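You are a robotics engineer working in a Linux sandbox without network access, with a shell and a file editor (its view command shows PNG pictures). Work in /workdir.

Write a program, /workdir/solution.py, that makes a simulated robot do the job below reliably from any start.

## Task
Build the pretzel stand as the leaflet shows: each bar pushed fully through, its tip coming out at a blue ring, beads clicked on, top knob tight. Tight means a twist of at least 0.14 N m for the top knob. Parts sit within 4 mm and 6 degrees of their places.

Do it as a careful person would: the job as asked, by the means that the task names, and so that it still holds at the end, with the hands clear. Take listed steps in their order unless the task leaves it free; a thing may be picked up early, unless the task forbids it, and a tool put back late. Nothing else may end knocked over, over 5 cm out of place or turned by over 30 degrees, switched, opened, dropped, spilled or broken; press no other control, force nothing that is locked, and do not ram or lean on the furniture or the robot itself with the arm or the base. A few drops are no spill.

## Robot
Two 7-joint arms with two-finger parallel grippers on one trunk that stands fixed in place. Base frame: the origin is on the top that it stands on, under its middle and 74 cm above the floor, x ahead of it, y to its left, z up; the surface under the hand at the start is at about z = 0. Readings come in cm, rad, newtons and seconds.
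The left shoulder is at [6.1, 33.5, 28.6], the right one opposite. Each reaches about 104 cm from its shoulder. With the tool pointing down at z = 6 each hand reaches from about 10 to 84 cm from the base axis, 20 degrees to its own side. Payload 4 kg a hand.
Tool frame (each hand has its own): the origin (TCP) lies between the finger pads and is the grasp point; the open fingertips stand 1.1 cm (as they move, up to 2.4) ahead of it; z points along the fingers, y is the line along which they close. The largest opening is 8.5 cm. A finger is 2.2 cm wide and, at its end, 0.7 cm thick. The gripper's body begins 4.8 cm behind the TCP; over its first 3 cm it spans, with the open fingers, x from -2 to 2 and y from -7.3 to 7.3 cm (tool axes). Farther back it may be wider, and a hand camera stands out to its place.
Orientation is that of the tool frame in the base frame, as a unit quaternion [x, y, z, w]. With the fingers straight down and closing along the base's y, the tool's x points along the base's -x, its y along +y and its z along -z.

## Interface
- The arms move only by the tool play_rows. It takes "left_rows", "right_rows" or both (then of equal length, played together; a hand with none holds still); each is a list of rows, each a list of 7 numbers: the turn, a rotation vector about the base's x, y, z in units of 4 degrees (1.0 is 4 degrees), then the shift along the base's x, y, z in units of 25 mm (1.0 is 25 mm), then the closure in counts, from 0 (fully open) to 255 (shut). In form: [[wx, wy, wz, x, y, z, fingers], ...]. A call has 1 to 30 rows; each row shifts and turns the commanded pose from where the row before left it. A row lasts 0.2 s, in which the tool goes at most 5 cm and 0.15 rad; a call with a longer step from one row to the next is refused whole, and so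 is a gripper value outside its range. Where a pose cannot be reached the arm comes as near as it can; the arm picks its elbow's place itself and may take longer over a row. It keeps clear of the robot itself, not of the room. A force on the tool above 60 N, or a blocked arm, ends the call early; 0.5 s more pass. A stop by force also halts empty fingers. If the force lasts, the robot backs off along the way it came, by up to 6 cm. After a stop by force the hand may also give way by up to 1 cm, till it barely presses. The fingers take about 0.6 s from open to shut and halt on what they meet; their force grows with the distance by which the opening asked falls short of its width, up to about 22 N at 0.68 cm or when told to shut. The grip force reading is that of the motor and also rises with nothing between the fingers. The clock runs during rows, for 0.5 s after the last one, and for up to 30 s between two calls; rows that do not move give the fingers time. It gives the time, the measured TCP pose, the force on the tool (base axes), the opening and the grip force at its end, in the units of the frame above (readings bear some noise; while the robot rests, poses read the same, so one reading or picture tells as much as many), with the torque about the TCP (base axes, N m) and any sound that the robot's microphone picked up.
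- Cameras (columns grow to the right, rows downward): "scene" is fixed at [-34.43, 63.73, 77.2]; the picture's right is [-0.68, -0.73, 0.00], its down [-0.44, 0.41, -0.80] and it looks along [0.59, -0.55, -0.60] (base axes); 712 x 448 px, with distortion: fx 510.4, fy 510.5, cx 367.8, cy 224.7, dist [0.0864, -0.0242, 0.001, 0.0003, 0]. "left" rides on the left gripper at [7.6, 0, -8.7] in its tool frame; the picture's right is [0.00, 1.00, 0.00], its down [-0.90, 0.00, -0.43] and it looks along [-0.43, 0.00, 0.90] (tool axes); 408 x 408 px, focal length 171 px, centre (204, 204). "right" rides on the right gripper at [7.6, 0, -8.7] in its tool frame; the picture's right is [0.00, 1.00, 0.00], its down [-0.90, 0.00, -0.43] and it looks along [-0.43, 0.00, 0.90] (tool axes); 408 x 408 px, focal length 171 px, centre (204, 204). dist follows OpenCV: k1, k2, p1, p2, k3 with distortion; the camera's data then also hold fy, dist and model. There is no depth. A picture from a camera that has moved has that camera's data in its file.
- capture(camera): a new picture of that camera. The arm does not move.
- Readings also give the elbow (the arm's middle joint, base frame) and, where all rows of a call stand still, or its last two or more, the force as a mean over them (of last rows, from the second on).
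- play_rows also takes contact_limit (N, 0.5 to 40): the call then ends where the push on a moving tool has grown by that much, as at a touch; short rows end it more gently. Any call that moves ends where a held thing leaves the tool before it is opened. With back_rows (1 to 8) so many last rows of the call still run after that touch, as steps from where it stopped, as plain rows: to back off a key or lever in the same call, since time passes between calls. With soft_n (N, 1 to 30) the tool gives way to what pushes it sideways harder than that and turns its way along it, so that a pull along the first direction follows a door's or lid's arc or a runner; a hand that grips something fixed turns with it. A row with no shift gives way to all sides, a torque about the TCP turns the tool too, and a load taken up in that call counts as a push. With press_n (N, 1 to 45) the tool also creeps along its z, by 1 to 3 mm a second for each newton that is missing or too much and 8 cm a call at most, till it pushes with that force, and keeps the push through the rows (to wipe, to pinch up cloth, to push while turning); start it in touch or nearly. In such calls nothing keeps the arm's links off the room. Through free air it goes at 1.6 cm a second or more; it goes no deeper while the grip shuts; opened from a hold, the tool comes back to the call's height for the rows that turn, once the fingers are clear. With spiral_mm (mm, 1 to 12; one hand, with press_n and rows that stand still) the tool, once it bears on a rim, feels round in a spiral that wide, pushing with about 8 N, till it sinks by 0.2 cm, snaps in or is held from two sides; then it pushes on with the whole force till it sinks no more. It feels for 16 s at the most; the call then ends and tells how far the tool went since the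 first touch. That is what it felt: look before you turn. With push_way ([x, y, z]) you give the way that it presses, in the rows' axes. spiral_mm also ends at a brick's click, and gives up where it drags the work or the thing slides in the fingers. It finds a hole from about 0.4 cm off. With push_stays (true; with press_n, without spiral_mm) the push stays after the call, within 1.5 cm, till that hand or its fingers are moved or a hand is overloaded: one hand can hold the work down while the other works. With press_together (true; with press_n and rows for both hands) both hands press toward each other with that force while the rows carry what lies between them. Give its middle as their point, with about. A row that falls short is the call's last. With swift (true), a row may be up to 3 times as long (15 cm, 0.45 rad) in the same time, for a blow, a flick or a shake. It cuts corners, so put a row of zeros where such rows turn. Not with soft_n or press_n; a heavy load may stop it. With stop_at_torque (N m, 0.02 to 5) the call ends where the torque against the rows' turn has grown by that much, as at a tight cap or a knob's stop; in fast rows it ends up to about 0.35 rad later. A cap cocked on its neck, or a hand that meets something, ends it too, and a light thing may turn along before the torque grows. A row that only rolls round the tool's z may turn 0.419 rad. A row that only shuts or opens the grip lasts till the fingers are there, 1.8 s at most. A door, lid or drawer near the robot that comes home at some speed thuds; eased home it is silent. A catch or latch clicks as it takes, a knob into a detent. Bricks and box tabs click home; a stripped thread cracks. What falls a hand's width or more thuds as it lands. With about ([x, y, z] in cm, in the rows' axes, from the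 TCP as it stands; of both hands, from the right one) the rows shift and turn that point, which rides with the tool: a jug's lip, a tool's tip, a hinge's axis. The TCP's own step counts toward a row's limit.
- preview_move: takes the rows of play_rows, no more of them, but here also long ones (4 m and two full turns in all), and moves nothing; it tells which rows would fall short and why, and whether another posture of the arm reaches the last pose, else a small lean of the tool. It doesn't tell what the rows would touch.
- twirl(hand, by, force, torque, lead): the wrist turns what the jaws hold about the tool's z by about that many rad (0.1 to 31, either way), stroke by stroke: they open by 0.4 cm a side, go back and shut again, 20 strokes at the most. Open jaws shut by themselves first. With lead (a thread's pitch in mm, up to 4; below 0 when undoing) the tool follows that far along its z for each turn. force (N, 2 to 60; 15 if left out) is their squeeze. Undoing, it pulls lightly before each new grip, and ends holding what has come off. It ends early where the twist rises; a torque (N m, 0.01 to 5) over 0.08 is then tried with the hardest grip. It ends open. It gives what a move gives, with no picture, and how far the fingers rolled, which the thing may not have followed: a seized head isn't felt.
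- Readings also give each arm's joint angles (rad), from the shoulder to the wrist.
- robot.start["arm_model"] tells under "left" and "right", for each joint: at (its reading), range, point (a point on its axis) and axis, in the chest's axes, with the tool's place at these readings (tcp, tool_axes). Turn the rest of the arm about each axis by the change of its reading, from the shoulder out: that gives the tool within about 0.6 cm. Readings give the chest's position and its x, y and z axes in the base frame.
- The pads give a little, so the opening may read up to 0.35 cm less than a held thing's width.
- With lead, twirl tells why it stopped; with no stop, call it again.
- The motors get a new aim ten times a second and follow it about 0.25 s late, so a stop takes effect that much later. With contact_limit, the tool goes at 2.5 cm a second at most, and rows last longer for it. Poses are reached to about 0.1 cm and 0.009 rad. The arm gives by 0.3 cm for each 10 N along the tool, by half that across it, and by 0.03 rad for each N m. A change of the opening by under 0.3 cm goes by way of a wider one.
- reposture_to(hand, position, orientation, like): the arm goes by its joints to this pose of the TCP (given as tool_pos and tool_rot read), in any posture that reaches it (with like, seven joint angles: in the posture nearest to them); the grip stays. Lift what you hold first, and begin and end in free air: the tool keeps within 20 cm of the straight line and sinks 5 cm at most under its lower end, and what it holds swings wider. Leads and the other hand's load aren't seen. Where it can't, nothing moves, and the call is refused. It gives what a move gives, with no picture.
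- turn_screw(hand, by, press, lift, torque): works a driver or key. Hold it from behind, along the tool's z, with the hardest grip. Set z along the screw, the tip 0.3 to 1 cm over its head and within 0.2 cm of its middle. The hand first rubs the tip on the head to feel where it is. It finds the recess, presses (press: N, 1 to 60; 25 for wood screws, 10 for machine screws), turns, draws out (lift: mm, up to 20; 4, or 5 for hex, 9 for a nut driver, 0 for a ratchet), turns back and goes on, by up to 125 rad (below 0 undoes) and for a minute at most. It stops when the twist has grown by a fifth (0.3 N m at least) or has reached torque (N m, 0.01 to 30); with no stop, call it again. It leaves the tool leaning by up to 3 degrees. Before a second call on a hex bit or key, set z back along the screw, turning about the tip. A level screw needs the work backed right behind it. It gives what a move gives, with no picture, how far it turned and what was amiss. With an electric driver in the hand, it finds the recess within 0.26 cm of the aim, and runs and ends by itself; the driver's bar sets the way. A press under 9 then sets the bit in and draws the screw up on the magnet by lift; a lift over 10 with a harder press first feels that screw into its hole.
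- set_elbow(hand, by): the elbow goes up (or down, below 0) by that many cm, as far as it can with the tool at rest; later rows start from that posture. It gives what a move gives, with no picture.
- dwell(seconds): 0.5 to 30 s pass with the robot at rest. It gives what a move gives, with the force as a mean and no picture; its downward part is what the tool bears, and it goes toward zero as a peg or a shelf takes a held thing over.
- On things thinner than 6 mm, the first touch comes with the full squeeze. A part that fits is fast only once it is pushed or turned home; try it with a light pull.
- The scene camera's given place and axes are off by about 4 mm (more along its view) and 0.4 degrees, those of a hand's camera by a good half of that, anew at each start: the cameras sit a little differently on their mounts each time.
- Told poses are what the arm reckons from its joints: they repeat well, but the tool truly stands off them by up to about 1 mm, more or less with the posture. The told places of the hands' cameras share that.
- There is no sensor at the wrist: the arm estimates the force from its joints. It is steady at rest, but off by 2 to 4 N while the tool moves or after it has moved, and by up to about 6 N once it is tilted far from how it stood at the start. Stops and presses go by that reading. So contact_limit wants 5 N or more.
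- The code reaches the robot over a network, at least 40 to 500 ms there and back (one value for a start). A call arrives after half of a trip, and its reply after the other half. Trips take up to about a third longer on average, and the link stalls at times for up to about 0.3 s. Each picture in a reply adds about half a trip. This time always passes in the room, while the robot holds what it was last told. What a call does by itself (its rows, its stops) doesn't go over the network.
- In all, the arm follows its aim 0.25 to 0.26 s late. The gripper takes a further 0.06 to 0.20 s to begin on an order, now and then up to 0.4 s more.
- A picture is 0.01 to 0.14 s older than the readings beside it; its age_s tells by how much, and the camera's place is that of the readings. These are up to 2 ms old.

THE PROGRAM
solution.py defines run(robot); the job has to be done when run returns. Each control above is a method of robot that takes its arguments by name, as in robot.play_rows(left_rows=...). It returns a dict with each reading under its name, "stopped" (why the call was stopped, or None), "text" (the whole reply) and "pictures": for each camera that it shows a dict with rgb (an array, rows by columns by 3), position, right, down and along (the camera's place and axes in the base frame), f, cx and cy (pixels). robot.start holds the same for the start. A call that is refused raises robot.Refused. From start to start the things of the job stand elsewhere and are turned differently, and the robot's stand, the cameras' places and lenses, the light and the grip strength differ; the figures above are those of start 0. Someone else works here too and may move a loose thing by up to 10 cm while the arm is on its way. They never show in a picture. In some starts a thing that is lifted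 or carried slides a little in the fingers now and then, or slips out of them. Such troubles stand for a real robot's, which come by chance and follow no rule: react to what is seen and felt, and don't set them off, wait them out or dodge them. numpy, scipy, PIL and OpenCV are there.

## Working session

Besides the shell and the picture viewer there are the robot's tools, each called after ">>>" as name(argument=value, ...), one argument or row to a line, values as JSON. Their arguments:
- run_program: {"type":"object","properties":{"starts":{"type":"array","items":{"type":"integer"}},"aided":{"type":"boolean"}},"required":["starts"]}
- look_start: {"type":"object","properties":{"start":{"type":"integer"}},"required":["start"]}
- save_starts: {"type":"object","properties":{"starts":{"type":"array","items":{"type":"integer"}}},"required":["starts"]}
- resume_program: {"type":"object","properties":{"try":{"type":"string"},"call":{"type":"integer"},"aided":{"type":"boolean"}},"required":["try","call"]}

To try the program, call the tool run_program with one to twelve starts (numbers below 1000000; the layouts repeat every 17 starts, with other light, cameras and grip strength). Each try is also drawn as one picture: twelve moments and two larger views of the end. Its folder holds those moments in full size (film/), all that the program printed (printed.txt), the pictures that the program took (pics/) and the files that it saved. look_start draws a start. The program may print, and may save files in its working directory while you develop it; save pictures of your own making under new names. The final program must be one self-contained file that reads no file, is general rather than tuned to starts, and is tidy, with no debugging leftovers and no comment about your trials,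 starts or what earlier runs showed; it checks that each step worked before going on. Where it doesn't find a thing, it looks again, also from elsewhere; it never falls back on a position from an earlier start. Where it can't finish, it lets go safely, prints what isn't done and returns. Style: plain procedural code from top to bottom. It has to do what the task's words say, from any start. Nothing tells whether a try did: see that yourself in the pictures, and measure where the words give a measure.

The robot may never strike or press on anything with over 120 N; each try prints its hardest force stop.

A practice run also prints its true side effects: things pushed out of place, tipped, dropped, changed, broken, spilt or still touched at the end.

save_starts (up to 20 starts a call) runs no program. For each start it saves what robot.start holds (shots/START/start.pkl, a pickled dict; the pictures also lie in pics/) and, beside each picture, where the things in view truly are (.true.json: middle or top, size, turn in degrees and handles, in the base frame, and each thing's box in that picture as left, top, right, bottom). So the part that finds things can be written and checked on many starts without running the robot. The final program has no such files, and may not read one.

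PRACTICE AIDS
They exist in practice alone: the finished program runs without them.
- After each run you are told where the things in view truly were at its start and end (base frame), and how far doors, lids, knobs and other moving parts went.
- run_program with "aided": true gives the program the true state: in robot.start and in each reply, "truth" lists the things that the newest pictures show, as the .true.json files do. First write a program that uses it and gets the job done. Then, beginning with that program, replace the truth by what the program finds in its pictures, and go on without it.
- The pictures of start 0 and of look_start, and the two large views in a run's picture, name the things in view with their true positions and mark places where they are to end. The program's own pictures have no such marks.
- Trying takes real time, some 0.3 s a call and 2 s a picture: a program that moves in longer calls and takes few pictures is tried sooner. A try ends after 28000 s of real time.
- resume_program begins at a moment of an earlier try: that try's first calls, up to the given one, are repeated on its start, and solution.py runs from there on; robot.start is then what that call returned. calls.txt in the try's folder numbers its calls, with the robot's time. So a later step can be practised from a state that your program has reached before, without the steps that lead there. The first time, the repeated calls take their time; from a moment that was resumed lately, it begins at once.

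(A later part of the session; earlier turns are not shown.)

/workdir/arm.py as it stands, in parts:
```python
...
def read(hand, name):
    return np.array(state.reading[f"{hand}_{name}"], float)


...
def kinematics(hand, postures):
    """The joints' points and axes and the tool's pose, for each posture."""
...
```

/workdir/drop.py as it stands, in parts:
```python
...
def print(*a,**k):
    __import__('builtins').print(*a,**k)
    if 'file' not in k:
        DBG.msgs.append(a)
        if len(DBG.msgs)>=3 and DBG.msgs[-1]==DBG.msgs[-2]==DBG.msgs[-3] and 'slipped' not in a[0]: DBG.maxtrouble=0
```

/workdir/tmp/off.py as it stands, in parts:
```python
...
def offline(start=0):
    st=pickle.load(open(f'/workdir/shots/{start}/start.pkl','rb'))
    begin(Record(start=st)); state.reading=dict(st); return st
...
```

View /workdir/tmp/a.png

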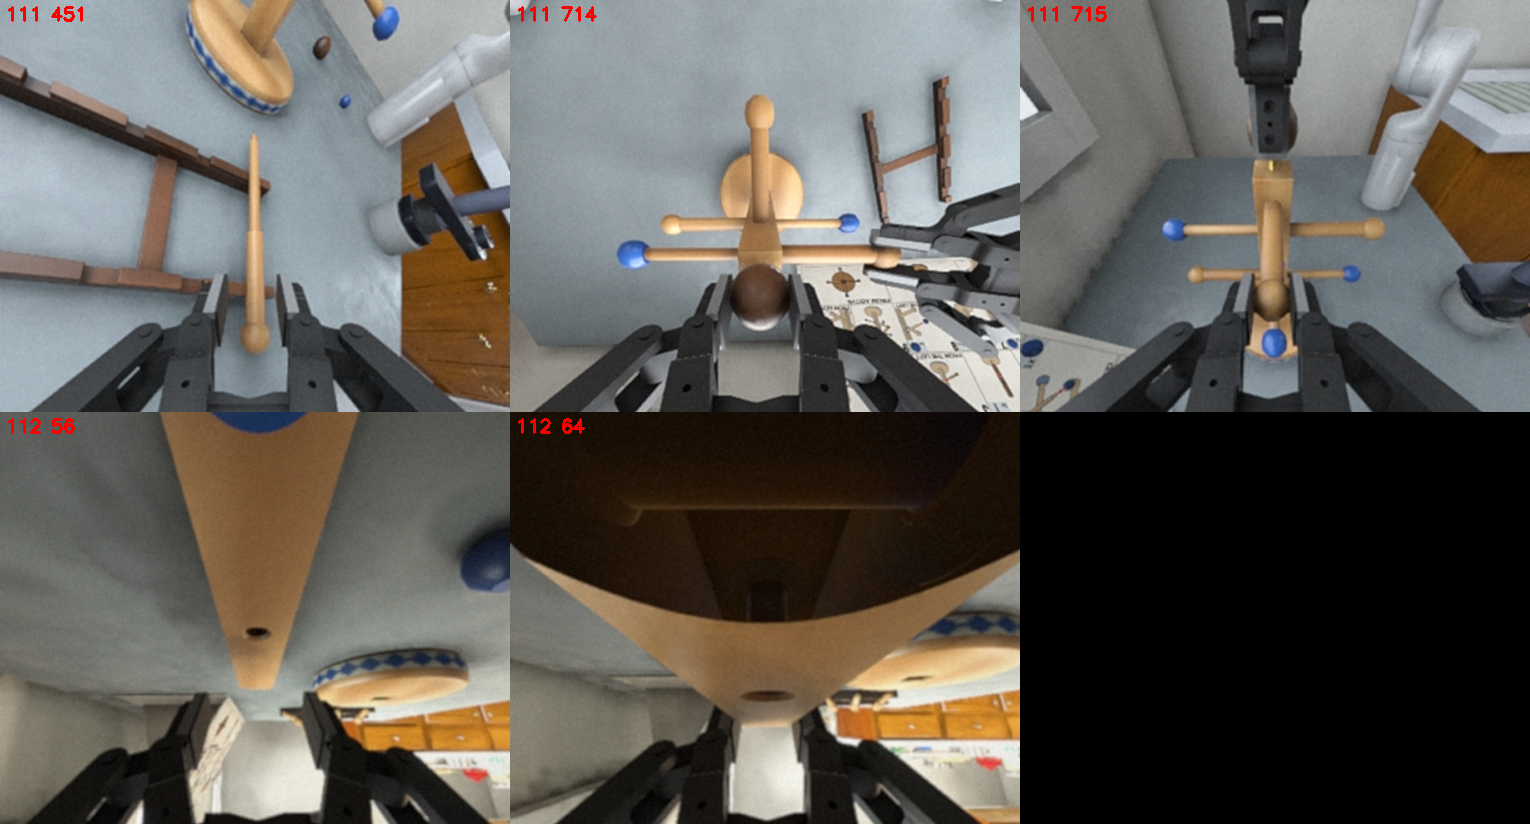

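```bash
cd /workdir && export OMP_NUM_THREADS=1 OPENBLAS_NUM_THREADS=1; cat > tmp/roll.py <<'E'
exec(open('/workdir/tmp/off.py').read())
import re
from collections import Counter
out=[]
for run in sorted(glob.glob('/workdir/runs/03[0-39]_start*')):
    if not os.path.exists(run+'/calls.log'): continue
    offline(int(run.split('start')[1])%17); L=open(run+'/calls.log').read().split('\n')
    for i,l in enumerate(L):
        if 'shut_on<take<pick l' in l:
            q=np.array(eval(re.search(r' q (\[[^\]]*\])',l)[1])); T=kinematics('left',q[None])[2][0]
            F=eval(re.search(r' F (\[[^\]]*\])',L[i-1])[1]); op=float(re.search(r' op ([\d.]+)',l)[1]); z=eval(re.search(r'l [\d.]+ (\[[^\]]*\])',l)[1])[2]
            roll=round(abs(np.degrees(np.arcsin(T[2,1]))))
            if roll>8: out.append((roll,run.split('/')[-1],z,F[2],op))
for o in sorted(out): print(*o,end=' | ')
E
python3 tmp/roll.py; echo; python3 - <<'E'
import cv2,glob,numpy as np,os
r='038_start113'
fs=sorted([f for f in glob.glob(f'/workdir/runs/{r}/pics/*.png') if 'scene' not in f],key=lambda f:int(os.path.basename(f).split('_')[0]))
N=[os.path.basename(f)[:-4] for f in fs]; print([n for n in N if 60<int(n[:3])<220])
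ims=[]
for n in ['071_right','116_right','124_right','136_right','145_right','157_right']+[x for x in N if 158<int(x[:3])<200 and 'left' in x][:6]:
    im=cv2.resize(cv2.imread(fs[N.index(n)])[:330],None,fx=0.95,fy=0.95,interpolation=cv2.INTER_CUBIC); cv2.putText(im,n,(5,20),0,0.6,(0,0,255),2); ims.append(im)
while len(ims)%4: ims.append(0*ims[0])
cv2.imwrite('/workdir/tmp/a.png',np.vstack([np.hstack(ims[i:i+4]) for i in range(0,len(ims),4)]))
E
sed -n 5,22p runs/039_start113/log.txt | cut -c1-260
```

```text
20 032_start1 3.14 1.5 1.49 | 20 032_start3 3.09 1.7 1.47 | 20 033_start21 3.21 1.1 1.47 | 20 033_start21 3.21 1.5 1.47 | 20 039_start111 3.1 -1.5 1.48 | 21 033_start26 3.07 0.1 1.49 | 35 039_start111 3.01 11.2 2.77 | 36 032_start13 3.1 7.2 1.47 | 
['061_left', '063_left', '065_left', '071_right', '085_left', '087_left', '090_left', '092_left', '094_left', '103_right', '106_right', '108_right', '110_right', '112_right', '116_right', '124_right', '126_right', '136_right', '145_right', '155_right', '157_right', '163_right', '170_right', '173_right', '178_right', '186_right', '188_right', '193_right', '198_right', '206_right', '218_left']
52 == set_post t 98.5 cpu 40 real 177
52 - shift_aside post t 98.5 cpu 40 real 177
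56   confirm pick [56]  | post m1.00 [45.1 -0.5  1.5] d[-0.    0.    0.03] r[-0.1 -0.  -0. ] E[-0.09 -0.05  0.  ]
61   confirm pick [61]  | post m0.98 [45.08 -0.49  7.49] d[-0.01 -0.01  0.01] r[-0.1 -0.4 -0. ] E[ 0.02 -0.06 -0.11]
61 - put_down right t 129.9 cpu 40 real 208
67   confirm put_down [67]  | post m0.97 [ 21.61 -20.     6.48] d[-0.  0. -0.] r[-0.   0.1 -0.1] E[ 0.06  0.02 -0.09]
76   confirm pick [76]  | post m0.99 [ 21.61 -20.     1.5 ] d[-0.   -0.01  0.01] r[ 0.1  0.  -0. ] E[ 0.06  0.01 -0.  ]
81   confirm pick [81]  | post m0.88 [ 21.47 -19.99   7.42] d[-0.1  -0.03 -0.11] r[-0.1  1.1 -0. ] E[-0.08  0.02  0.14]
86   confirm set_post [86]  | foot m0.99 [16.34 -0.61  3.01] d[0.01 0.02 0.  ] r[ 0. -0. -0.] E[-0.06 -0.01  0.01]
88   confirm set_post [88]  | post m0.80 [16.31 -0.72  6.23] d[-0.02  0.01 -0.1 ] r[ 0.1 -0.9  0. ] E[-0.09 -0.12 -0.22] | foot m0.98 [16.35 -0.65  3.01] d[-0.03 -0.03 -0.  ] r[ 0.  0. -0.] E[-0.05 -0.05  0.01]
93   confirm set_post [93]  | post m0.81 [16.34 -0.64  5.94] d[ 0.01  0.01 -0.03] r[ 0.1 -0.5  0. ] E[-0.05 -0.2  -0.21] | foot m0.98 [16.34 -0.65  3.01] d[-0.    0.01  0.  ] r[ 0.  0. -0.] E[-0.06 -0.05  0.01]
96   ! glide<set_post<build r F [0.0, -0.7, 2.4] {'stopped': "stopped in row 12 (right hand): the force on the tool changed by as much as was asked; the commanded pose now lies on
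97   confirm set_post [97]  | post m0.73 [16.32 -0.61  2.85] d[0.03 0.   0.03] r[0.  0.1 0. ] E[-0.02 -0.11 -0.2 ] | foot m0.99 [16.41 -0.57  3.01] d[ 0.1  -0.02  0.  ] r[ 0.  0. -0.] E[0.01 0.03 0.01]
100   confirm set_post [100]  | post m0.82 [16.37 -0.57  3.07] d[-0.02  0.03  0.06] r[ 0.1 -0.2  0.1] E[-0.04 -0.11  0.02] | foot m1.00 [16.41 -0.57  3.01] d[ 0.  0. -0.] r[ 0.  0. -0.] E[0.01 0.03 0.01]
100 == slide_stand t 204.2 cpu 43 real 347
100   site [37.2  4. ] 90 []
105   confirm find_foot [105]  | foot m0.99 [16.39 -0.54  3.01] d[0.01 0.03 0.  ] r[ 0.  0. -0.] E[-0.01  0.06  0.01]
114   confirm find_foot [114]  | foot m0.96 [36.98  4.16  3.01] d[ 0.04 -0.05 -0.  ] r[ 0.  0. -0.] E[-0.02 -0.04  0.01]
```

View /workdir/tmp/a.png

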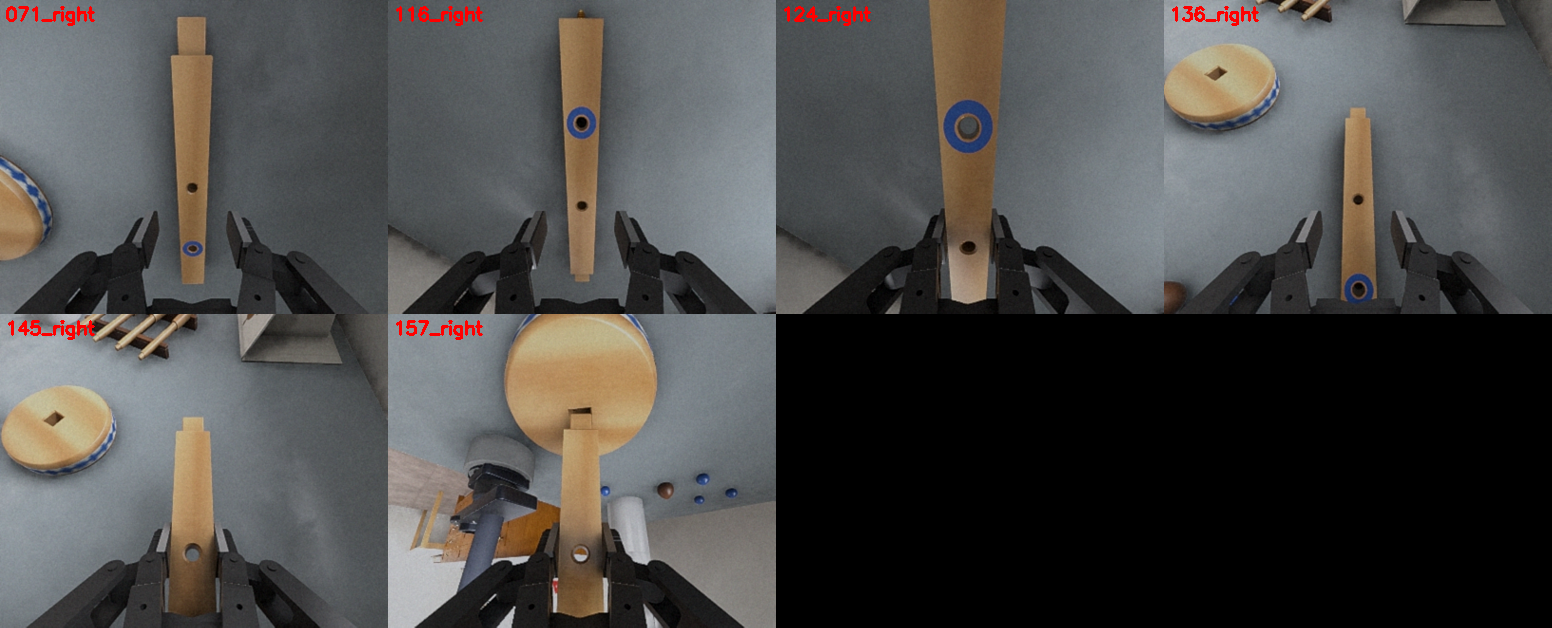

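```bash
cd /workdir && cmp solution.py old/final_a.py && echo same && wc -l solution.py core.py arm.py see.py job.py && ls runs 2>/dev/null | tail -5; ls
```

```text
same
  1782 solution.py
   286 core.py
   383 arm.py
   331 see.py
   782 job.py
  3564 total
038_start115
038_start116
039_start111
039_start112
039_start113
__pycache__
arm.py
core.py
dbg.py
drop.py
e1.py
e2.py
e3.py
e3lib.py
e4.py
e5.py
e6.py
e7.py
e8.py
exp.py
job.py
lib0.py
mk.sh
old
pics
runs
see.py
shots
solution.py
st.py
start0
state_.py
t1.py
t2.py
tmp
```

```bash
cd /workdir && cat job.py
```

```text
# ---------------------------------------------------------------- looking closely

def watch(hand, target, azimuths, elevations=(40, 30, 50), ranges=(19, 23), spare=0):
    """A picture of the target from the first of these directions that the hand can take."""
    open_to(hand, 8.5)
    options, lists = [], map(enumerate, (azimuths, elevations, ranges, (Z, -Z)))
    for (i, azimuth), (j, elevation), (k, distance), (m, up) in product(*lists):
        out = (turn(Z, azimuth) @ turn(Y, -elevation))[:3, 0]
        camera = frame(target + distance * out, -out, np.cross(up, out)) @ turn(X, -14)
        options.append(Record(cost=0.2 * i + 0.4 * j + 0.3 * k + 0.2 * m, course=[camera @ inverse(MOUNT)]))
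    go(hand, options, spare=spare)
    return look(hand)


def weakest(things):
    return min(things, key=lambda thing: thing.match)


def confirm(views, doubts, others=None):
    """Fits things anew to fresh pictures. The first picture's arm sets the frame; another arm may differ a little."""
    views = [view if view.hand == views[0].hand else copy(view, mount=copy(view.mount)) for view in views]
    mounts = {view.mount: [0.15, 0.15, 0.15, 0.1, 0.1, 0.1] for view in views if view.hand != views[0].hand}
    others = others or {near: None for thing in doubts for near in neighbours(thing) if near not in doubts}
    found = {copy(thing): doubt for thing, doubt in doubts.items()}
    fit(views, {**found, **mounts}, others)
    if weakest(found).match < 0.7:
        wider = {copy(thing): np.multiply(doubt, 3) for thing, doubt in found.items()}
        fit(views, {**wider, **mounts}, others, reaches=(18, 14, 10, 7, 5, 3, 2, 1.5, 1.5))
        if weakest(wider).match > weakest(found).match + 0.2:
            found = wider
    if weakest(found).match < 0.45:
        raise Trouble(f"the {weakest(found).kind} is not where it was expected")
    for thing, fitted in zip(doubts, found):
        thing.pose, thing.match = fitted.pose, fitted.match
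    for hand, load in state.load.items():
        if load in doubts:
            load.in_hand = inverse(tool(hand)) @ load.pose


def find_bore(thing, views):
    """The side on which a bead or the knob shows its bore as a dark spot, or None."""
    ways = lathe(*[(np.sin(a), np.cos(a)) for a in np.radians(range(-40, 90, 8))], sides=45)
    centre, darkest, bore = thing.pose[:3, 3], 0.45, None
    for view in views:
        light = cv2.GaussianBlur(view.rgb.max(2), (0, 0), 0.8) + 3
        pixels, depth = project(view, centre + (thing.balls[0, 3] - 0.15) * ways)
        shades = sample(light / cv2.morphologyEx(light, cv2.MORPH_CLOSE, np.ones((9, 9))), pixels[None])[0]
        shades[(ways @ unit(view.pose[:3, 3] - centre) < 0.3) | (sample(view.cover, pixels[None])[0] < depth)] = 1
        if shades.min() < darkest:
            darkest, bore = shades.min(), ways[shades.argmin()]
    return bore


def examine(thing):
    """Finds out from three sides which way up a bead or the knob lies."""
    hand = "left" if thing.pose[1, 3] > 15 else "right"
    park(other(hand))
    views = []
    for azimuths in np.add.outer([0, 120, 240], [0, 25, -25, 50, -50]):
        with suppress(Trouble):
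            views.append(watch(hand, thing.pose[:3, 3], azimuths, (40, 60), (15, 18, 22), spare=1.2))
    fit(views, {thing: [0.4, 0.4, 0.4, 0, 0, 0]}, neighbours(thing))
    place, bore = shift(thing.pose[:3, 3]), find_bore(thing, views)
    poses = [place] + [place @ turn(Z, a) @ turn(Y, 65) for a in range(0, 360, 45)]
    if bore is not None:
        poses = [frame(place[:3, 3], -bore, X + 0.1 * Y)]
    found = best_fit(thing, poses, views, lambda trial: {trial: [0.4, 0.4, 0.4, 12, 12, 0]}, neighbours(thing))
    if found.match < 0.5:
        raise Trouble(f"the {thing.kind} is not where it was expected")
    thing.upright = found.pose[2, 2] > 0.85
    thing.pose = shift(found.pose[:3, 3]) if thing.upright else found.pose


# ---------------------------------------------------------------- picking up and putting down

def grip(at, lean, back, flip=0):
    """The tool's pose on a part: it comes from the x side, leans toward z and aims at this point of the z axis."""
    return shift(0, 0, at) @ frame([0, 0, 0], -X, Z) @ turn(Y, lean) @ shift(0, 0, -back) @ turn(Z, flip)


BAR_GRIP, BEAD_GRIP, KNOB_GRIP = grip(-1.6, 45, 1.7), grip(0.74, -45, 1.28), grip(0, -90, 0.9)
WORK_GRIPS = {"post": grip(9, -45, 1.84, 180), "bar": BAR_GRIP, "bead": BEAD_GRIP, "knob": KNOB_GRIP}


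def off_table(pose, width):
    """The tool's pose, raised if need be so that the fingertips stay off the table."""
    tips = apply(pose, box((-1.1, 1.1), (-width / 2 - 0.7, width / 2 + 0.7), (fingertip(width),)))
    return shift(0, 0, max(0, 0.2 - tips[:, 2].min())) @ pose


def grasps(kind, pose, grips):
    """Options for taking a part with these grips, from each side of it that is open to a hand."""
    if kind == "post":
        sides = [(0, side) for side in QUARTERS if (pose @ side)[2, 0] > 0.6 or pose[2, 2] > 0.7]
    elif kind == "bar" or abs(pose[2, 2]) < 0.85:
        top = turn(Z, heading(pose[2, :2]))
        sides = [(abs(a) / 12, top @ turn(Z, a)) for a in ((0, 20, -20, 35, -35) if kind == "bar" else (0,))]
    else:
        sides = [(0, turn(Z, a)) for a in range(0, 360, 20)]
    options = []
    for (cost, side), (k, hold) in product(sides, enumerate(grips)):
        goal = off_table(pose @ side @ hold, KINDS[kind].width)
        course = [goal @ shift(0, 0, -6), goal, shift(0, 0, 6) @ goal]
        options.append(Record(cost=cost + 0.3 * k, side=side, grip=hold, course=course))
    return options


def leeway(thing, tight):
    """How wide the fingers open for a part and how much room they want. In a tight place they may brush others."""
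    about = KINDS[thing.kind]
    return {"opening": about.width + 1, "spare": -0.7} if tight else {"opening": about.opening, "spare": 0}


def can_pick(hand, thing, grips, tight=False):
    return bool(rank(hand, grasps(thing.kind, thing.pose, grips), [thing], [other(hand)], **leeway(thing, tight)))


def take(hand, thing, goal):
    """Moves the open hand in along its fingers and shuts it on a part."""
    move(hand, goal @ shift(0, 0, -2.5))
    settle(hand, goal)
    shut_on(hand, KINDS[thing.kind].width)
    thing.width, thing.in_hand, thing.rested = read(hand, "opening"), inverse(tool(hand)) @ thing.pose, thing.pose
    state.load[hand] = thing


def pick(hand, thing, grips, tight=False):
    """Takes a part up, after a fresh look at it."""
    options, room = grasps(thing.kind, thing.pose, grips), leeway(thing, tight)
    if not rank(hand, options, [thing], **room):
        park(other(hand))
    open_to(hand, room["opening"])
    option = go(hand, options, touched=[thing], **room)
    confirm([look(hand)], resting(thing))
    goal = off_table(thing.pose @ option.side @ option.grip, KINDS[thing.kind].width)
    if thing.kind != "post":
        thing.pose = thing.pose @ option.side
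    take(hand, thing, goal)
    glide(hand, 6 * Z, limit=None)
    confirm([look(hand)], held(hand))


def carried(hand, pose):
    """The tool's pose that brings its load to this pose."""
    return pose @ inverse(state.load[hand].in_hand)


def from_path(balls, start, end):
    """How far these balls are, along the table, from the straight path between two points."""
    way = (end - start)[:2]
    along = np.clip((balls[:, :2] - start[:2]) @ way / max(way @ way, 1e-6), 0, 1)
    return np.linalg.norm(balls[:, :2] - start[:2] - np.outer(along, way), axis=1) - balls[:, 3]


def free_places(thing, hand):
    """Poses on the bare table, out of the stand's way, from which the part can be taken for its job."""
    about = KINDS[thing.kind]
    if thing.kind == "post":
        rest = about.rests[0] @ turn(Z, -90 * round(heading(thing.rested[2, :2]) / 90))
    else:
        rest = shift(-1, 0, 0.9) @ turn(Y, 2) @ LYING if thing.kind == "bar" else about.rests[0]
    balls = np.vstack([obstacles(hand, [other(hand)]), shoulders()])
    start, end = state.foot.pose[:3, 3], (state.site or state.foot).pose[:3, 3]
    wanted = np.array([34, 38 if about.hand == "left" else -20, 0]) + state.random.normal(0, 5 * state.variety, 3)
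    spots = sorted(CELLS[::10, ::10].reshape(-1, 3), key=lambda spot: np.linalg.norm(spot - wanted))
    for spot, a in product(spots, range(0, 360, 30) if len(about.headings) > 1 else [0]):
        pose = shift(spot) @ turn(Z, a) @ rest
        body = placed(pose, thing.balls)
        if max(outside(state.table, body[:, :3])) > -8 or min(outside(state.leaflet, body[:, :3])) < 3:
            continue
        if from_path(body, start, end).min() < 11 or distances(body[None, :, :3], body[:, 3], balls).min() < 3:
            continue
        options = grasps(thing.kind, pose, [WORK_GRIPS[thing.kind]])[::5]
        if rank(about.hand, options, [thing], [thing, other(about.hand)], about.opening):
            yield pose


def put_down(hand):
    """Lays the load on a free place; a bead or the knob is turned toward standing upright as far as the grip allows."""
    thing = state.load[hand]
    round_part = thing.kind in ROUND
    tilt = max(0, np.degrees(np.arccos(np.clip(-thing.in_hand[2, 2], -1, 1))) - 48) if round_part else 0
    options = []
    for k, place in enumerate(islice(free_places(thing, hand), 150)):
        poses = [place @ turn(Z, a) @ turn(Y, -tilt) for a in (range(0, 360, 30) if round_part else [0])]
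        ways = [Record(cost=0.1 * k, pose=pose, course=[shift(0, 0, 5) @ goal, goal, goal @ shift(0, 0, -5)])
                for pose in poses for goal in [off_table(carried(hand, pose), thing.width)]]
        if rank(hand, ways, absent=[other(hand)]):
            options += ways
        if len(options) >= 4 * len(ways):
            break
    if not options:
        raise Trouble(f"there is no free place for the {thing.kind}")
    option = go(hand, options)
    with suppress(Trouble):
        confirm([look(hand)], held(hand))
    glide(hand, *gap(tool(hand), off_table(carried(hand, option.pose), thing.width)), pace=0.5, limit=7)
    open_to(hand, KINDS[thing.kind].opening)
    withdraw(hand, 5)
    thing.pose = shift(*thing.pose[:2, 3], option.pose[2, 3]) @ frame([0, 0, 0], option.pose[:3, 2], option.pose[:3, 0])
    thing.upright = thing.upright and thing.pose[2, 2] > 0.99


def any_grips(thing):
    """The grips that will do for shifting a part as it lies, the best first."""
    if thing.kind not in ROUND:
        places, back = ((11.5, 8, 15, 5, 18, 2.5, 21), 1.5) if thing.kind == "post" else ((-1.6, -4, -6), 1.7)
        return [grip(at, lean, back, flip) for at in places for lean in (0, 25, -25, 45, -45) for flip in (0, 180)]
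    if thing.pose[2, 2] > 0.85:
        return [grip(0, -90, 1.6), BEAD_GRIP, grip(0.5, -30, 1.4)]
    tilt, back = np.degrees(np.arccos(max(thing.pose[2, 2], -1))), 2.95 - KINDS[thing.kind].width / 2
    return [grip(0, tilt - lean - 90, back, flip) for lean in (45, 30, 10, -20) for flip in (0, 180)]


def shift_aside(thing):
    """Brings a part to a handier place with any hand and grip that gets at it; a round one from any side."""
    poses = [thing.pose, shift(thing.pose[:3, 3])] if thing.kind in ROUND else [thing.pose]
    first = KINDS[thing.kind].hand
    for pose, tight, hand in product(poses, (False, True), (first, other(first))):
        thing.pose = pose
        if can_pick(hand, thing, any_grips(thing), tight):
            pick(hand, thing, any_grips(thing), tight)
            put_down(hand)
            return
    raise Trouble(f"no hand can get at the {thing.kind}")


def make_ready(kind):
    """A part of this kind that lies so that its hand can take it for the job; one is shifted if there is none."""
    for _ in range(5):
        parts = sorted(loose(kind), key=lambda thing: (kind in ROUND and not thing.upright, -thing.pose[0, 3]))
        if not parts:
            raise Trouble(f"no {kind} is to be seen")
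        for thing in parts:
            if kind in ROUND and not thing.upright:
                examine(thing)
            if (thing.upright or kind not in ROUND) and can_pick(KINDS[kind].hand, thing, [WORK_GRIPS[kind]]):
                return thing
        shift_aside(parts[state.troubles % len(parts)])
    raise Trouble(f"the {kind} could not be brought within reach")


def fetch(thing):
    pick(KINDS[thing.kind].hand, thing, [WORK_GRIPS[thing.kind]])


# ---------------------------------------------------------------- the post

def wiggle(hand, way, radius):
    """Presses the load along a way while it is turned to and fro and led round in small circles."""
    phase = np.linspace(0, 2 * np.pi, 25)[:, None]
    across, along = frame([0, 0, 0], way, X + Y + Z)[:3, :2].T
    circles = radius * np.sin(phase / 2) * (np.cos(3 * phase) * across + np.sin(3 * phase) * along)
    path = np.hstack([5 * np.sin(2 * phase) * way / 4, circles / 2.5])
    pivot = gap(tool(hand), state.load[hand].pose)[0]
    play(hand, np.diff(path, axis=0), press_n=7, push_way=way.tolist(), about=pivot.tolist())


def set_post():
    """Stands the post in the foot's socket."""
    post, foot = make_ready("post"), state.foot
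    park("left")
    fetch(post)
    options = [Record(cost=0, side=side, course=[carried("right", foot.pose @ side @ shift(0, 0, z)) for z in (7, 0)])
               for side in QUARTERS]
    option = go("right", options, touched=[foot])
    foot.pose = foot.pose @ option.side
    foot_doubt = {foot: [0.7, 0.7, 0.01, 0, 0, 0.5]}
    confirm([look("right")], foot_doubt)
    move("right", carried("right", foot.pose @ shift(0, 0, 3.3)))
    across = [heading(tool("right")[:3, 1]) + side + a for a in (0, 20, -20, 40, -40) for side in (0, 180)]
    try:
        watch("left", apply(foot.pose, [0, 0, 5]), across, (25, 35), (24, 29), spare=3)
        hands = HANDS[::-1]
    except Trouble:
        hands = ["right"]
    for _ in range(3):
        for _ in range(2):
            confirm([look(hand) for hand in hands], {**held("right"), **foot_doubt})
            settle("right", carried("right", foot.pose @ shift(0, 0, 3)))
        glide("right", -3.5 * Z, pace=0.3, limit=7)
        if post.pose[2, 3] > foot.pose[2, 3] + 0.3:
            wiggle("right", -Z, 0.15)
        confirm([look(hand) for hand in hands], {**held("right"), **foot_doubt})
        if post.pose[2, 3] < foot.pose[2, 3] + 0.6:
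            break
        glide("right", (foot.pose[2, 3] + 3.3 - post.pose[2, 3]) * Z, limit=None)
    else:
        raise Trouble("the post did not go into the foot")
    open_to("right", 5.5)
    withdraw("right")
    post.pose = frame(foot.pose[:3, 3], Z, post.pose[:3, 0])
    views = [look(hand) for hand in hands]
    confirm(views, {post: [0.3, 0.3, 0.3, 1, 1, 2], foot: [0.3, 0.3, 0.05, 0, 0, 0]})
    if post.pose[2, 3] > foot.pose[2, 3] + 0.35:
        raise Trouble("the post does not sit fully in the foot")
    seen = best_fit(post, [post.pose @ side for side in QUARTERS], views, lambda trial: {trial: STAND_DOUBT}, [foot])
    if seen.pose[:3, 0] @ post.pose[:3, 0] < 0.9:
< truncated lines 301-412 >
...ip(24.5, -90, 0) for share in np.linspace(0, 1, 7)]
        options.append(Record(cost=abs(by) / 90, by=by, course=[course[0] @ shift(0, 0, -8), *course]))
    park("left")
    open_to("right", 6.5)
    option = go("right", options, touched=[stand])
    move("right", option.course[1])
    shut_on("right", 3.2)
    start = tool("right")
    glide("right", [0, 0, 0], np.radians(option.by) * Z, limit=None)
    turned = turn(Z, heading(tool("right")[:3, 0]) - heading(start[:3, 0]))
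    for thing in state.seated:
        thing.pose = base @ turned @ inverse(base) @ thing.pose
    stand.pose = base @ turned
    open_to("right", 6.5)
    withdraw("right", 8)


# ---------------------------------------------------------------- the bars and their beads

def side_view(k, depth):
    """A picture by the right hand from beside bar k, aimed at this depth along it."""
    hole = state.stand.pose @ entry(k)
    azimuths = [heading(hole[:3, 2]) + side * a for a in (75, 60, 90, 45) for side in (1, -1)]
    return watch("right", apply(hole, [0, 0, depth]), azimuths)


def hold_post(k):
    goal = state.stand.pose @ holding(k)
    open_to("right", 5.5)
    go("right", [Record(cost=0, course=[goal @ shift(0, 0, -6), goal])], touched=[state.stand, *state.seated])
    settle("right", goal)
    shut_on("right", 3.0)


def at_hole(k, depth, rise=0):
    """The left tool's pose that brings its bar this far short of its seat in hole k."""
    return carried("left", state.stand.pose @ entry(k) @ shift(rise, 0, -depth))


def thread_bar(k):
    """The left hand fetches a bar and enters its tip into hole k, while the right one holds the post."""
    stand = state.stand
    fetch(make_ready("bar"))
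    go("left", [Record(cost=0, course=[at_hole(k, depth) for depth in (15, 7, 0)])], touched=[stand])
    side_view(k, -3)
    for _ in range(2):
        confirm([look("left"), look("right")], {**held("left"), stand: STAND_DOUBT})
        settle("left", at_hole(k, 12.8))
    hold_post(k)
    for rise in (0, 0.15, -0.15, 0.3, -0.3):
        confirm([look("left")], {stand: [0.3, 0.3, 0, 0.3, 0.3, 1]})
        settle("left", at_hole(k, 12.2, rise))
        way = (stand.pose @ entry(k))[:3, 2]
        if glide("left", 3.2 * way, pace=0.3, limit=7):
            return
        glide("left", -1.5 * way, limit=None)
    raise Trouble("the bar did not go into its hole")


def short_of_seat(bar, k):
    return -(inverse(state.stand.pose @ entry(k)) @ bar.pose)[2, 3]


def set_bar(k):
    """Pushes a new bar, or one that hangs there already, fully through hole k. The right hand stays on the post."""
    if state.seated:
        bar = state.seated[0]
        confirm([side_view(k, 0)], {state.stand: STAND_DOUBT, bar: [0.3, 0.3, 0.5, 2, 2, 0]})
        hold_post(k)
        if short_of_seat(bar, k) < 0.3:
            return
        open_to("left", KINDS["bar"].opening)
        goal = bar.pose @ BAR_GRIP
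        go("left", [Record(cost=0, course=[goal @ shift(0, 0, -6), goal])], touched=[state.stand, bar])
        take("left", bar, goal)
        settle("left", at_hole(k, short_of_seat(bar, k)))
    else:
        thread_bar(k)
    bar, way = state.load["left"], (state.stand.pose @ entry(k))[:3, 2]
    for _ in range(5):
        if short_of_seat(bar, k) > 0.3:
            glide("left", (short_of_seat(bar, k) + 0.3) * way, pace=0.4, limit=9)
        if short_of_seat(bar, k) > 0.4:
            wiggle("left", way, 0.35)
    open_to("left", KINDS["bar"].opening)
    withdraw("left")
    state.seated = [bar, *state.seated[1:]]
    if short_of_seat(bar, k) > 0.7:
        raise Trouble("the bar stuck in its hole")


def pushes(bar, fingers, distance):
    """Options for pushing an end of a bar by this distance with the side of the shut fingers."""
    way = -np.sign(fingers[2, 3]) * Z
    return [Record(cost=abs(a) / 30, course=[bar @ turn(Z, a) @ shift(way * step) @ fingers for step in (-2, distance)])
            for a in (0, 25, -25, 50, -50, 70, -70)]


def push(hand, options, limit):
    """Makes one of these pushes. Tells whether it met limit N."""
    open_to(hand, 0)
    option = go(hand, options, touched=[state.stand, *state.seated])
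    settle(hand, option.course[0] @ shift(-1.2, 0, 0))
    return not glide(hand, *gap(tool(hand), option.course[1]), pace=0.15, limit=limit)


def ease_off(hand, way):
    glide(hand, 0.9 * way, pace=0.1, limit=None)
    glide(hand, 1.6 * way, limit=None)


def set_bead(bar, bead):
    """Presses the bead in the right hand onto the tip of a bar whose head is backed by the left hand."""

    def before_tip(roll, *place):
        return carried("right", bar.pose @ shift(0, 0, 12.55) @ shift(place) @ turn(Z, roll))

    def approach(roll, side):
        places = [(7, side, -3.5), (7, -side, -3.5), (0, 0, 2.5), (0, 0, -1.5)]
        return Record(cost=abs(roll) / 15, roll=roll, course=[before_tip(roll, *place) for place in places])

    def depth_on_tip():
        return 12.55 - (inverse(bar.pose) @ bead.pose)[2, 3] - (tool("left")[:3, 3] - backed) @ way

    for offset in ([0, 0], [0, 0], [0.25, 0], [-0.25, 0], [0, 0.25], [0, -0.25]):
        option = go("right", [approach(roll, side) for roll in range(-45, 46, 15) for side in (8, -8)], touched=[bar])
        views = [look("right")]
        move("right", option.course[1], None)
        views.append(look("right"))
        confirm(views, {bar: [0.3, 0.3, 0.3, 1.5, 1.5, 0]})
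        confirm(views[1:], held("right"))
        way, backed = -bar.pose[:3, 2], tool("left")[:3, 3]
        move("right", before_tip(option.roll, 0, 0, 2.5), None)
        settle("right", before_tip(option.roll, *offset, 0.6))
        glide("right", 2.2 * way, pace=0.15, limit=6)
        if depth_on_tip() > 0.3 and not state.snapped:
            glide("right", 1.3 * way, pace=0.15, limit=14)
        if state.snapped or depth_on_tip() > 0.45:
            break
        glide("right", -3 * way, limit=None)
    else:
        raise Trouble("the bead did not go onto the bar")
    glide("right", -0.4 * way, pace=0.25, limit=None)
    open_to("right", 4)
    withdraw("right")
    bead.pose = bar.pose @ shift(0, 0, 11.5)
    state.seated.append(bead)


def stand_shape(seats):
    """The shape of the post with the parts of these seats on it."""
    return SHAPES["post"] + [piece(part.colour, apply(SEATS[n][1], part.corners))
                             for n in seats for part in SHAPES[SEATS[n][0]] if part.facing is None]


def secure():
    """From now on the seated parts count as one body with the stand."""
    for thing in state.seated:
        state.stand.balls = np.vstack([state.stand.balls, placed(SEATS[state.secured][1], thing.balls)])
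        state.things.remove(thing)
        state.secured += 1
    state.stand.shape = stand_shape(range(1, state.secured))
    state.seated, state.snapped = [], False


def out_of_seat(k):
    """How far the bead of bar k stands in from its place and above it, as it does when the bar has slid back."""
    views, seat = [side_view(k, depth) for depth in (-3, 6)], 2 * k + 2
    confirm(views, {state.stand: STAND_DOUBT})
    rest = copy(state.stand, shape=stand_shape(n for n in range(1, max(state.secured, seat)) if n != seat))
    place = state.stand.pose @ SEATS[seat][1]
    bead = new_thing("bead", place)
    confirm(views, {bead: [0.3, 0.3, 0.5, 0, 0, 0]}, [rest])
    rise, _, ahead = (inverse(place) @ bead.pose)[:3, 3]
    return -ahead, rise


def see_home(k):
    """Makes sure that bar k is fully through, pushing it home if it has slid back. Tells whether it was home."""
    for tries, allowed in enumerate((0.13, 0.2, 0.28, 0.28)):
        back, rise = out_of_seat(k)
        if back < allowed and (tries or rise < 0.18):
            return tries == 0
        hole = state.stand.pose @ entry(k)
        options = pushes(hole, BACKING, 0.4 + 0.15 * tries)
        hands = HANDS if hole[1, 2] < 0.5 else HANDS[::-1]
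        able = (hand for hand in hands if rank(hand, options, [state.stand, *state.seated], [other(hand)], opening=0))
        hand = next(able, hands[0])
        park(other(hand))
        push(hand, options, 6)
        ease_off(hand, -hole[:3, 2])
        park(hand)
    raise Trouble("a bar is not fully through")


def build_level(k):
    """Bar k goes through the post and its bead is clicked on."""
    turn_stand(k)
    if len(state.seated) < 2:
        state.snapped = False
        make_ready("bead")
    set_bar(k)
    bar, hole = state.seated[0], state.stand.pose @ entry(k)
    push("left", pushes(hole, BACKING, 0.7), 6)
    bar.pose, backing = hole, tool("left")
    open_to("right", 5.5)
    withdraw("right")
    if len(state.seated) < 2:
        fetch(make_ready("bead"))
        if np.linalg.norm(gap(tool("left"), backing)[0]) > 0.5:
            open_to("left", 0)
            go("left", [Record(cost=0, course=[shift(-2 * hole[:3, 2]) @ backing, backing])], touched=[bar])
            settle("left", backing)
        set_bead(bar, state.load["right"])
    pressed = state.snapped
    if not pressed:
        pressed = push("right", pushes(bar.pose, PUSHING, 2), 19)
        glide("right", 2.5 * hole[:3, 2], limit=None)
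    glide("left", 0.5 * hole[:3, 2], pace=0.15, limit=None)
    ease_off("left", -hole[:3, 2])
    park("left")
    state.seated[1].pose = bar.pose @ shift(0, 0, 11.5)
    if not state.snapped and not (pressed and out_of_seat(k)[0] > -0.2):
        raise Trouble("the bead has not clicked home")
    see_home(k)
    secure()


# ---------------------------------------------------------------- the knob

def hold_top_bar():
    """The left hand takes the top bar by its head, which keeps the stand from turning."""
    stand, options = state.stand, []
    for lean, roll in product((80, 90, 65), (0, 180)):
        hold = entry(3) @ steadying(lean, roll)
        course = [stand.pose @ hold @ shift(0, 0, d) for d in (-5, 0)]
        options.append(Record(cost=abs(lean - 80) / 20 + abs(roll) / 90, grip=hold, course=course))
    open_to("left", 4.5)
    option = go("left", options, touched=[stand])
    confirm([look("left")], {stand: STAND_DOUBT})
    settle("left", stand.pose @ option.grip)
    shut_on("left", 2.3)


def screw_on_knob():
    """Screws the knob, or goes on screwing it, till its twist is well over the 0.14 N m that count as tight."""
    stand = state.stand
    turn_stand(3)
    knob = state.seated[0] if state.seated else make_ready("knob")
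    park("left")
    if state.seated:
        open_to("right", 5.2)
    else:
        fetch(knob)
    hold_top_bar()
    top = frame(apply(stand.pose, [0, 0, 27.6]), Z, (stand.pose @ entry(3))[:3, 2])
    options = [Record(cost=abs(level(a)[0]), course=[top @ turn(Z, a) @ shift(0, 0, z) @ KNOB_GRIP for z in (4, 0)])
               for a in range(0, 360, 30)]
    go("right", options, touched=[stand, knob])
    if state.seated:
        confirm([look("right"), look("left")], {stand: STAND_DOUBT, knob: [0.3, 0.3, 0.3, 0, 0, 0]})
        settle("right", frame(knob.pose[:3, 3], Z, -tool("right")[:3, 0]) @ KNOB_GRIP)
    else:
        for _ in range(2):
            confirm([look("right"), look("left")], {stand: STAND_DOUBT, **held("right")})
            settle("right", shift(apply(stand.pose, [0, 0, 28.3]) - knob.pose[:3, 3]) @ tool("right"))
        glide("right", -1.5 * Z, pace=0.15, limit=5)
        state.load["right"], state.seated = None, [knob]
    for _ in range(6):
        reply = call("twirl", hand="right", by=12, force=20, torque=0.25, lead=1.0)
        if reply["stopped"]:
            break
    state.closure["right"] = 0
    open_to("right", 5.5)
    withdraw("right")
    knob.pose = stand.pose @ SEATS[-1][1]
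    confirm([look("left"), look("right")], {stand: STAND_DOUBT, knob: [0.2, 0.2, 0.4, 0, 0, 0]})
    open_to("left", 4.5)
    withdraw("left")
    if "torque asked for" not in str(reply["stopped"]) or (inverse(stand.pose) @ knob.pose)[2, 3] > 26.8 + 0.3:
        raise Trouble("the knob is not tight on the post")
    secure()


# ---------------------------------------------------------------- the whole job

def begin(robot):
    state.robot, state.reading = robot, robot.start
    state.arms, state.chest = robot.start["arm_model"], np.array(robot.start["chest position"])
    state.closure = {hand: 0 for hand in HANDS}
    state.load = {hand: None for hand in HANDS}
    state.trail = {hand: [] for hand in HANDS}
    state.mount = {hand: Record(pose=np.eye(4), shape=None, known=False) for hand in HANDS}
    state.things, state.seated, state.clutter = [], [], np.zeros((0, 4))
    state.room = state.stand = state.site = None
    state.secured = state.troubles = state.variety = 0
    state.snapped = False
    state.table_tone = {}
    state.leaflet = np.array([plane(-X, 25 * X), plane(Z, 28 * Z)])
    state.random = np.random.default_rng(0)


def get_bearings():
    """Raises both hands and finds the table's edges from there."""
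    for hand in HANDS:
        glide(hand, (HIGH - tool(hand)[2, 3]) * Z, limit=None)
    find_room(shares([look(hand) for hand in HANDS], 0))


def let_go():
    """Frees both hands: holds are opened, loads are laid down."""
    for hand in HANDS:
        if not state.load[hand]:
            if read(hand, "opening") > 0.5:
                open_to(hand, min(8.5, read(hand, "opening") + 2))
            if clearance(hand, read(hand, "joint angles")[None], obstacles(hand), read(hand, "opening")) < 1:
                withdraw(hand)
    for hand in HANDS:
        if state.load[hand]:
            put_down(hand)


def build():
    if not state.stand:
        set_post()
    if state.secured == 1 and not state.seated:
        slide_stand()
    for k in range(4):
        if state.secured == 1 + 2 * k:
            build_level(k)
    if state.secured < len(SEATS):
        screw_on_knob()
    park("left")
    for _ in range(3):
        if all([see_home(k) for k in range(4)]):
            break
    park("right")


def give_up():
    """Frees and clears the hands as far as that can be done, and tells what is left undone."""
    for _ in range(3):
        with suppress(Trouble, state.robot.Refused):
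            if state.room is not None:
                let_go()
                for hand in HANDS:
                    park(hand)
            break
    levels = [f"{kind} {k + 1}" for k in range(4) for kind in ("bar", "bead")]
    steps = ["the post", *levels, "the top knob", "the last check of the bars"]
    print(f"Not done: {', '.join(steps[state.secured:])}.")


def run(robot):
    begin(robot)
    setbacks = defaultdict(int)
    while setbacks[state.secured] < 8 and state.troubles < 24:
        try:
            if state.room is None:
                get_bearings()
            let_go()
            survey()
            build()
            print("The pretzel stand is built.")
            return
        except (Trouble, robot.Refused) as trouble:
            print(f"Trouble: {trouble}.")
            setbacks[state.secured] += 1
            state.troubles += 1
            state.variety = 0.5
    give_up()
```

```bash
cd /workdir && sed -n 298,415p job.py
```

```text
        raise Trouble("the post does not sit fully in the foot")
    seen = best_fit(post, [post.pose @ side for side in QUARTERS], views, lambda trial: {trial: STAND_DOUBT}, [foot])
    if seen.pose[:3, 0] @ post.pose[:3, 0] < 0.9:
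        raise Trouble("the post's holes are not on the sides where they were expected")
    state.stand, state.secured = post, 1


def holding(k):
    """The tool's pose on the post while bar k goes in: from the far side, a little above the hole."""
    return turn(Z, ENTRY_SIDES[k] + 180) @ grip(min(HOLE_HEIGHTS[k] + 2.2, 23.2), -45, 1.84, 180)


BACKING, PUSHING = grip(-10.75, 0, 1.2, 180), grip(13.65, 0, 1.2)


def steadying(lean, roll):
    return grip(-8.42, lean, 1.0, roll)


def standing(site, k):
    """The stand's pose at the site when hole k is being worked on."""
    return site.pose @ turn(Z, -ENTRY_SIDES[k])


def possible_sites():
    """Places and headings to which the stand can be slid, the handiest first. Small parts may lie in the way."""
    start = state.foot.pose[:3, 3]
    small = loose("bead") + loose("knob")
    fixed = np.vstack([obstacles("left", [*small, state.foot, state.stand, "right"]), shoulders()])
    sites = []
    for spot in [start, *CELLS[::7, ::7].reshape(-1, 3) + 3 * Z]:
        if (spot[0] > 15 and outside(state.table, spot) < -16 and outside(state.leaflet, spot * [1, 1, 0]) > 12
                and (from_path(fixed, start, spot) > np.minimum(8.5, from_path(fixed, start, start) - 0.1)).all()):
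            in_way = [thing for thing in small if from_path(placed(thing.pose, thing.balls), start, spot)[0] < 8.3]
            crowding = sum(np.linalg.norm(thing.pose[:2, 3] - spot[:2]) < 12 for thing in small)
            cost = (np.linalg.norm(spot[:2] - [37, 3]) / 6 + np.linalg.norm(spot - start) / 30
                    + 1.5 * len(in_way) + 0.4 * crowding)
            sites += [Record(pose=frame(spot, Z, level(90 + a)), in_way=in_way, cost=cost + abs(a) / 12)
                      for a in (0, 12, -12, 24, -24, 36, -36)]
    return sorted(sites, key=lambda site: site.cost)


def choose_site():
    """The handiest site at which both arms have room for the steps at the lowest and the highest hole."""
    from_above = [[inverse(entry(3)) @ turn(Z, a) @ shift(0, 0, z) @ KNOB_GRIP for z in (33, 24)] for a in (0, 180)]
    jobs = [("right", 3, from_above), ("left", 3, [[steadying(80, 0) @ shift(0, 0, d) for d in (-5, 0)]])]
    for k in (0, 3):
        jobs += [("left", k, [[shift(0, 0, d) @ BAR_GRIP for d in (-15, 0)]]),
                 ("left", k, [[BACKING]]),
                 ("right", k, [[PUSHING]]),
                 ("right", k, [[inverse(entry(k)) @ holding(k) @ shift(0, 0, d) for d in (-6, 0)]]),
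                 ("right", k, [[shift(0, 0, 15) @ BEAD_GRIP]])]
    sites = possible_sites()[:900]
    for spare, first in product((2.0, 0.5), range(0, len(sites), 30)):
        fitting = sites[first:first + 30]
        for hand, k, courses in jobs:
            options = [Record(cost=0, site=site, course=standing(site, k) @ entry(k) @ np.array(course))
                       for site, course in product(fitting, courses)]
            good = rank(hand, options, absent=[*state.things, other(hand)], opening=4, spare=spare) if options else []
            fitting = [site for site in fitting if any(option.site is site for option in good)]
        if fitting:
            return fitting[0]
    raise Trouble("there is no room to build the stand")


def find_foot(hand):
    confirm([look(hand)], {state.foot: [0.3, 0.3, 0, 0, 0, 0]})
    state.stand.pose = frame(state.foot.pose[:3, 3], Z, state.stand.pose[:3, 0])


def slide_stand():
    """Slides the foot with the post to its site, after clearing the way."""
    state.site = choose_site()
    for thing in state.site.in_way:
        if not thing.upright:
            examine(thing)
        shift_aside(thing)
    way = (state.site.pose[:3, 3] - state.foot.pose[:3, 3]) * [1, 1, 0]
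    if np.linalg.norm(way) < 1.5:
        return
    options = []
    for side, lean, by in product(QUARTERS, (-45, -35, -55), range(-120, 121, 40)):
        hold = side @ grip(4.7, lean, 1.84, 180)
        course = [shift(way * share) @ state.stand.pose @ turn(Z, by * share) @ hold for share in np.linspace(0, 1, 5)]
        options.append(Record(cost=abs(lean + 45) / 15 + abs(by) / 60, grip=hold, by=by,
                              course=[course[0] @ shift(0, 0, -6), *course, course[-1] @ shift(0, 0, -6)]))
    hand = "right" if rank("right", options, [state.stand, state.foot], ["left"], 5.5) else "left"
    park(other(hand))
    open_to(hand, 5.5)
    option = go(hand, options, touched=[state.stand, state.foot])
    find_foot(hand)
    settle(hand, state.stand.pose @ option.grip)
    shut_on(hand, 3.0)
    goal = shift(way + 0.03 * Z) @ state.stand.pose @ turn(Z, option.by) @ option.grip
    arrived = glide(hand, *gap(state.stand.pose @ option.grip, goal), pace=0.5, limit=18)
    pose = tool(hand) @ inverse(option.grip)
    state.foot.pose = frame([*pose[:2, 3], state.foot.pose[2, 3]], Z, pose[:3, 0])
    state.stand.pose = state.foot.pose.copy()
    open_to(hand, 5.5)
    withdraw(hand)
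    if not arrived:
        raise Trouble("the stand met something as it slid")
    find_foot(hand)


def turn_stand(k):
    """Turns the stand by the top of its post till the plain mouth of hole k faces the left arm."""
    stand = state.stand
    angle = (heading(standing(state.site, k)[:3, 0]) - heading(stand.pose[:3, 0]) + 180) % 360 - 180
    if abs(angle) < 6:
        return
    base = frame(stand.pose[:3, 3], Z, stand.pose[:3, 0])
    options = []
    for by, side in product((angle, angle - 360 * np.sign(angle)), QUARTERS):
        course = [base @ turn(Z, by * share) @ side @ grip(24.5, -90, 0) for share in np.linspace(0, 1, 7)]
        options.append(Record(cost=abs(by) / 90, by=by, course=[course[0] @ shift(0, 0, -8), *course]))
    park("left")
    open_to("right", 6.5)
```

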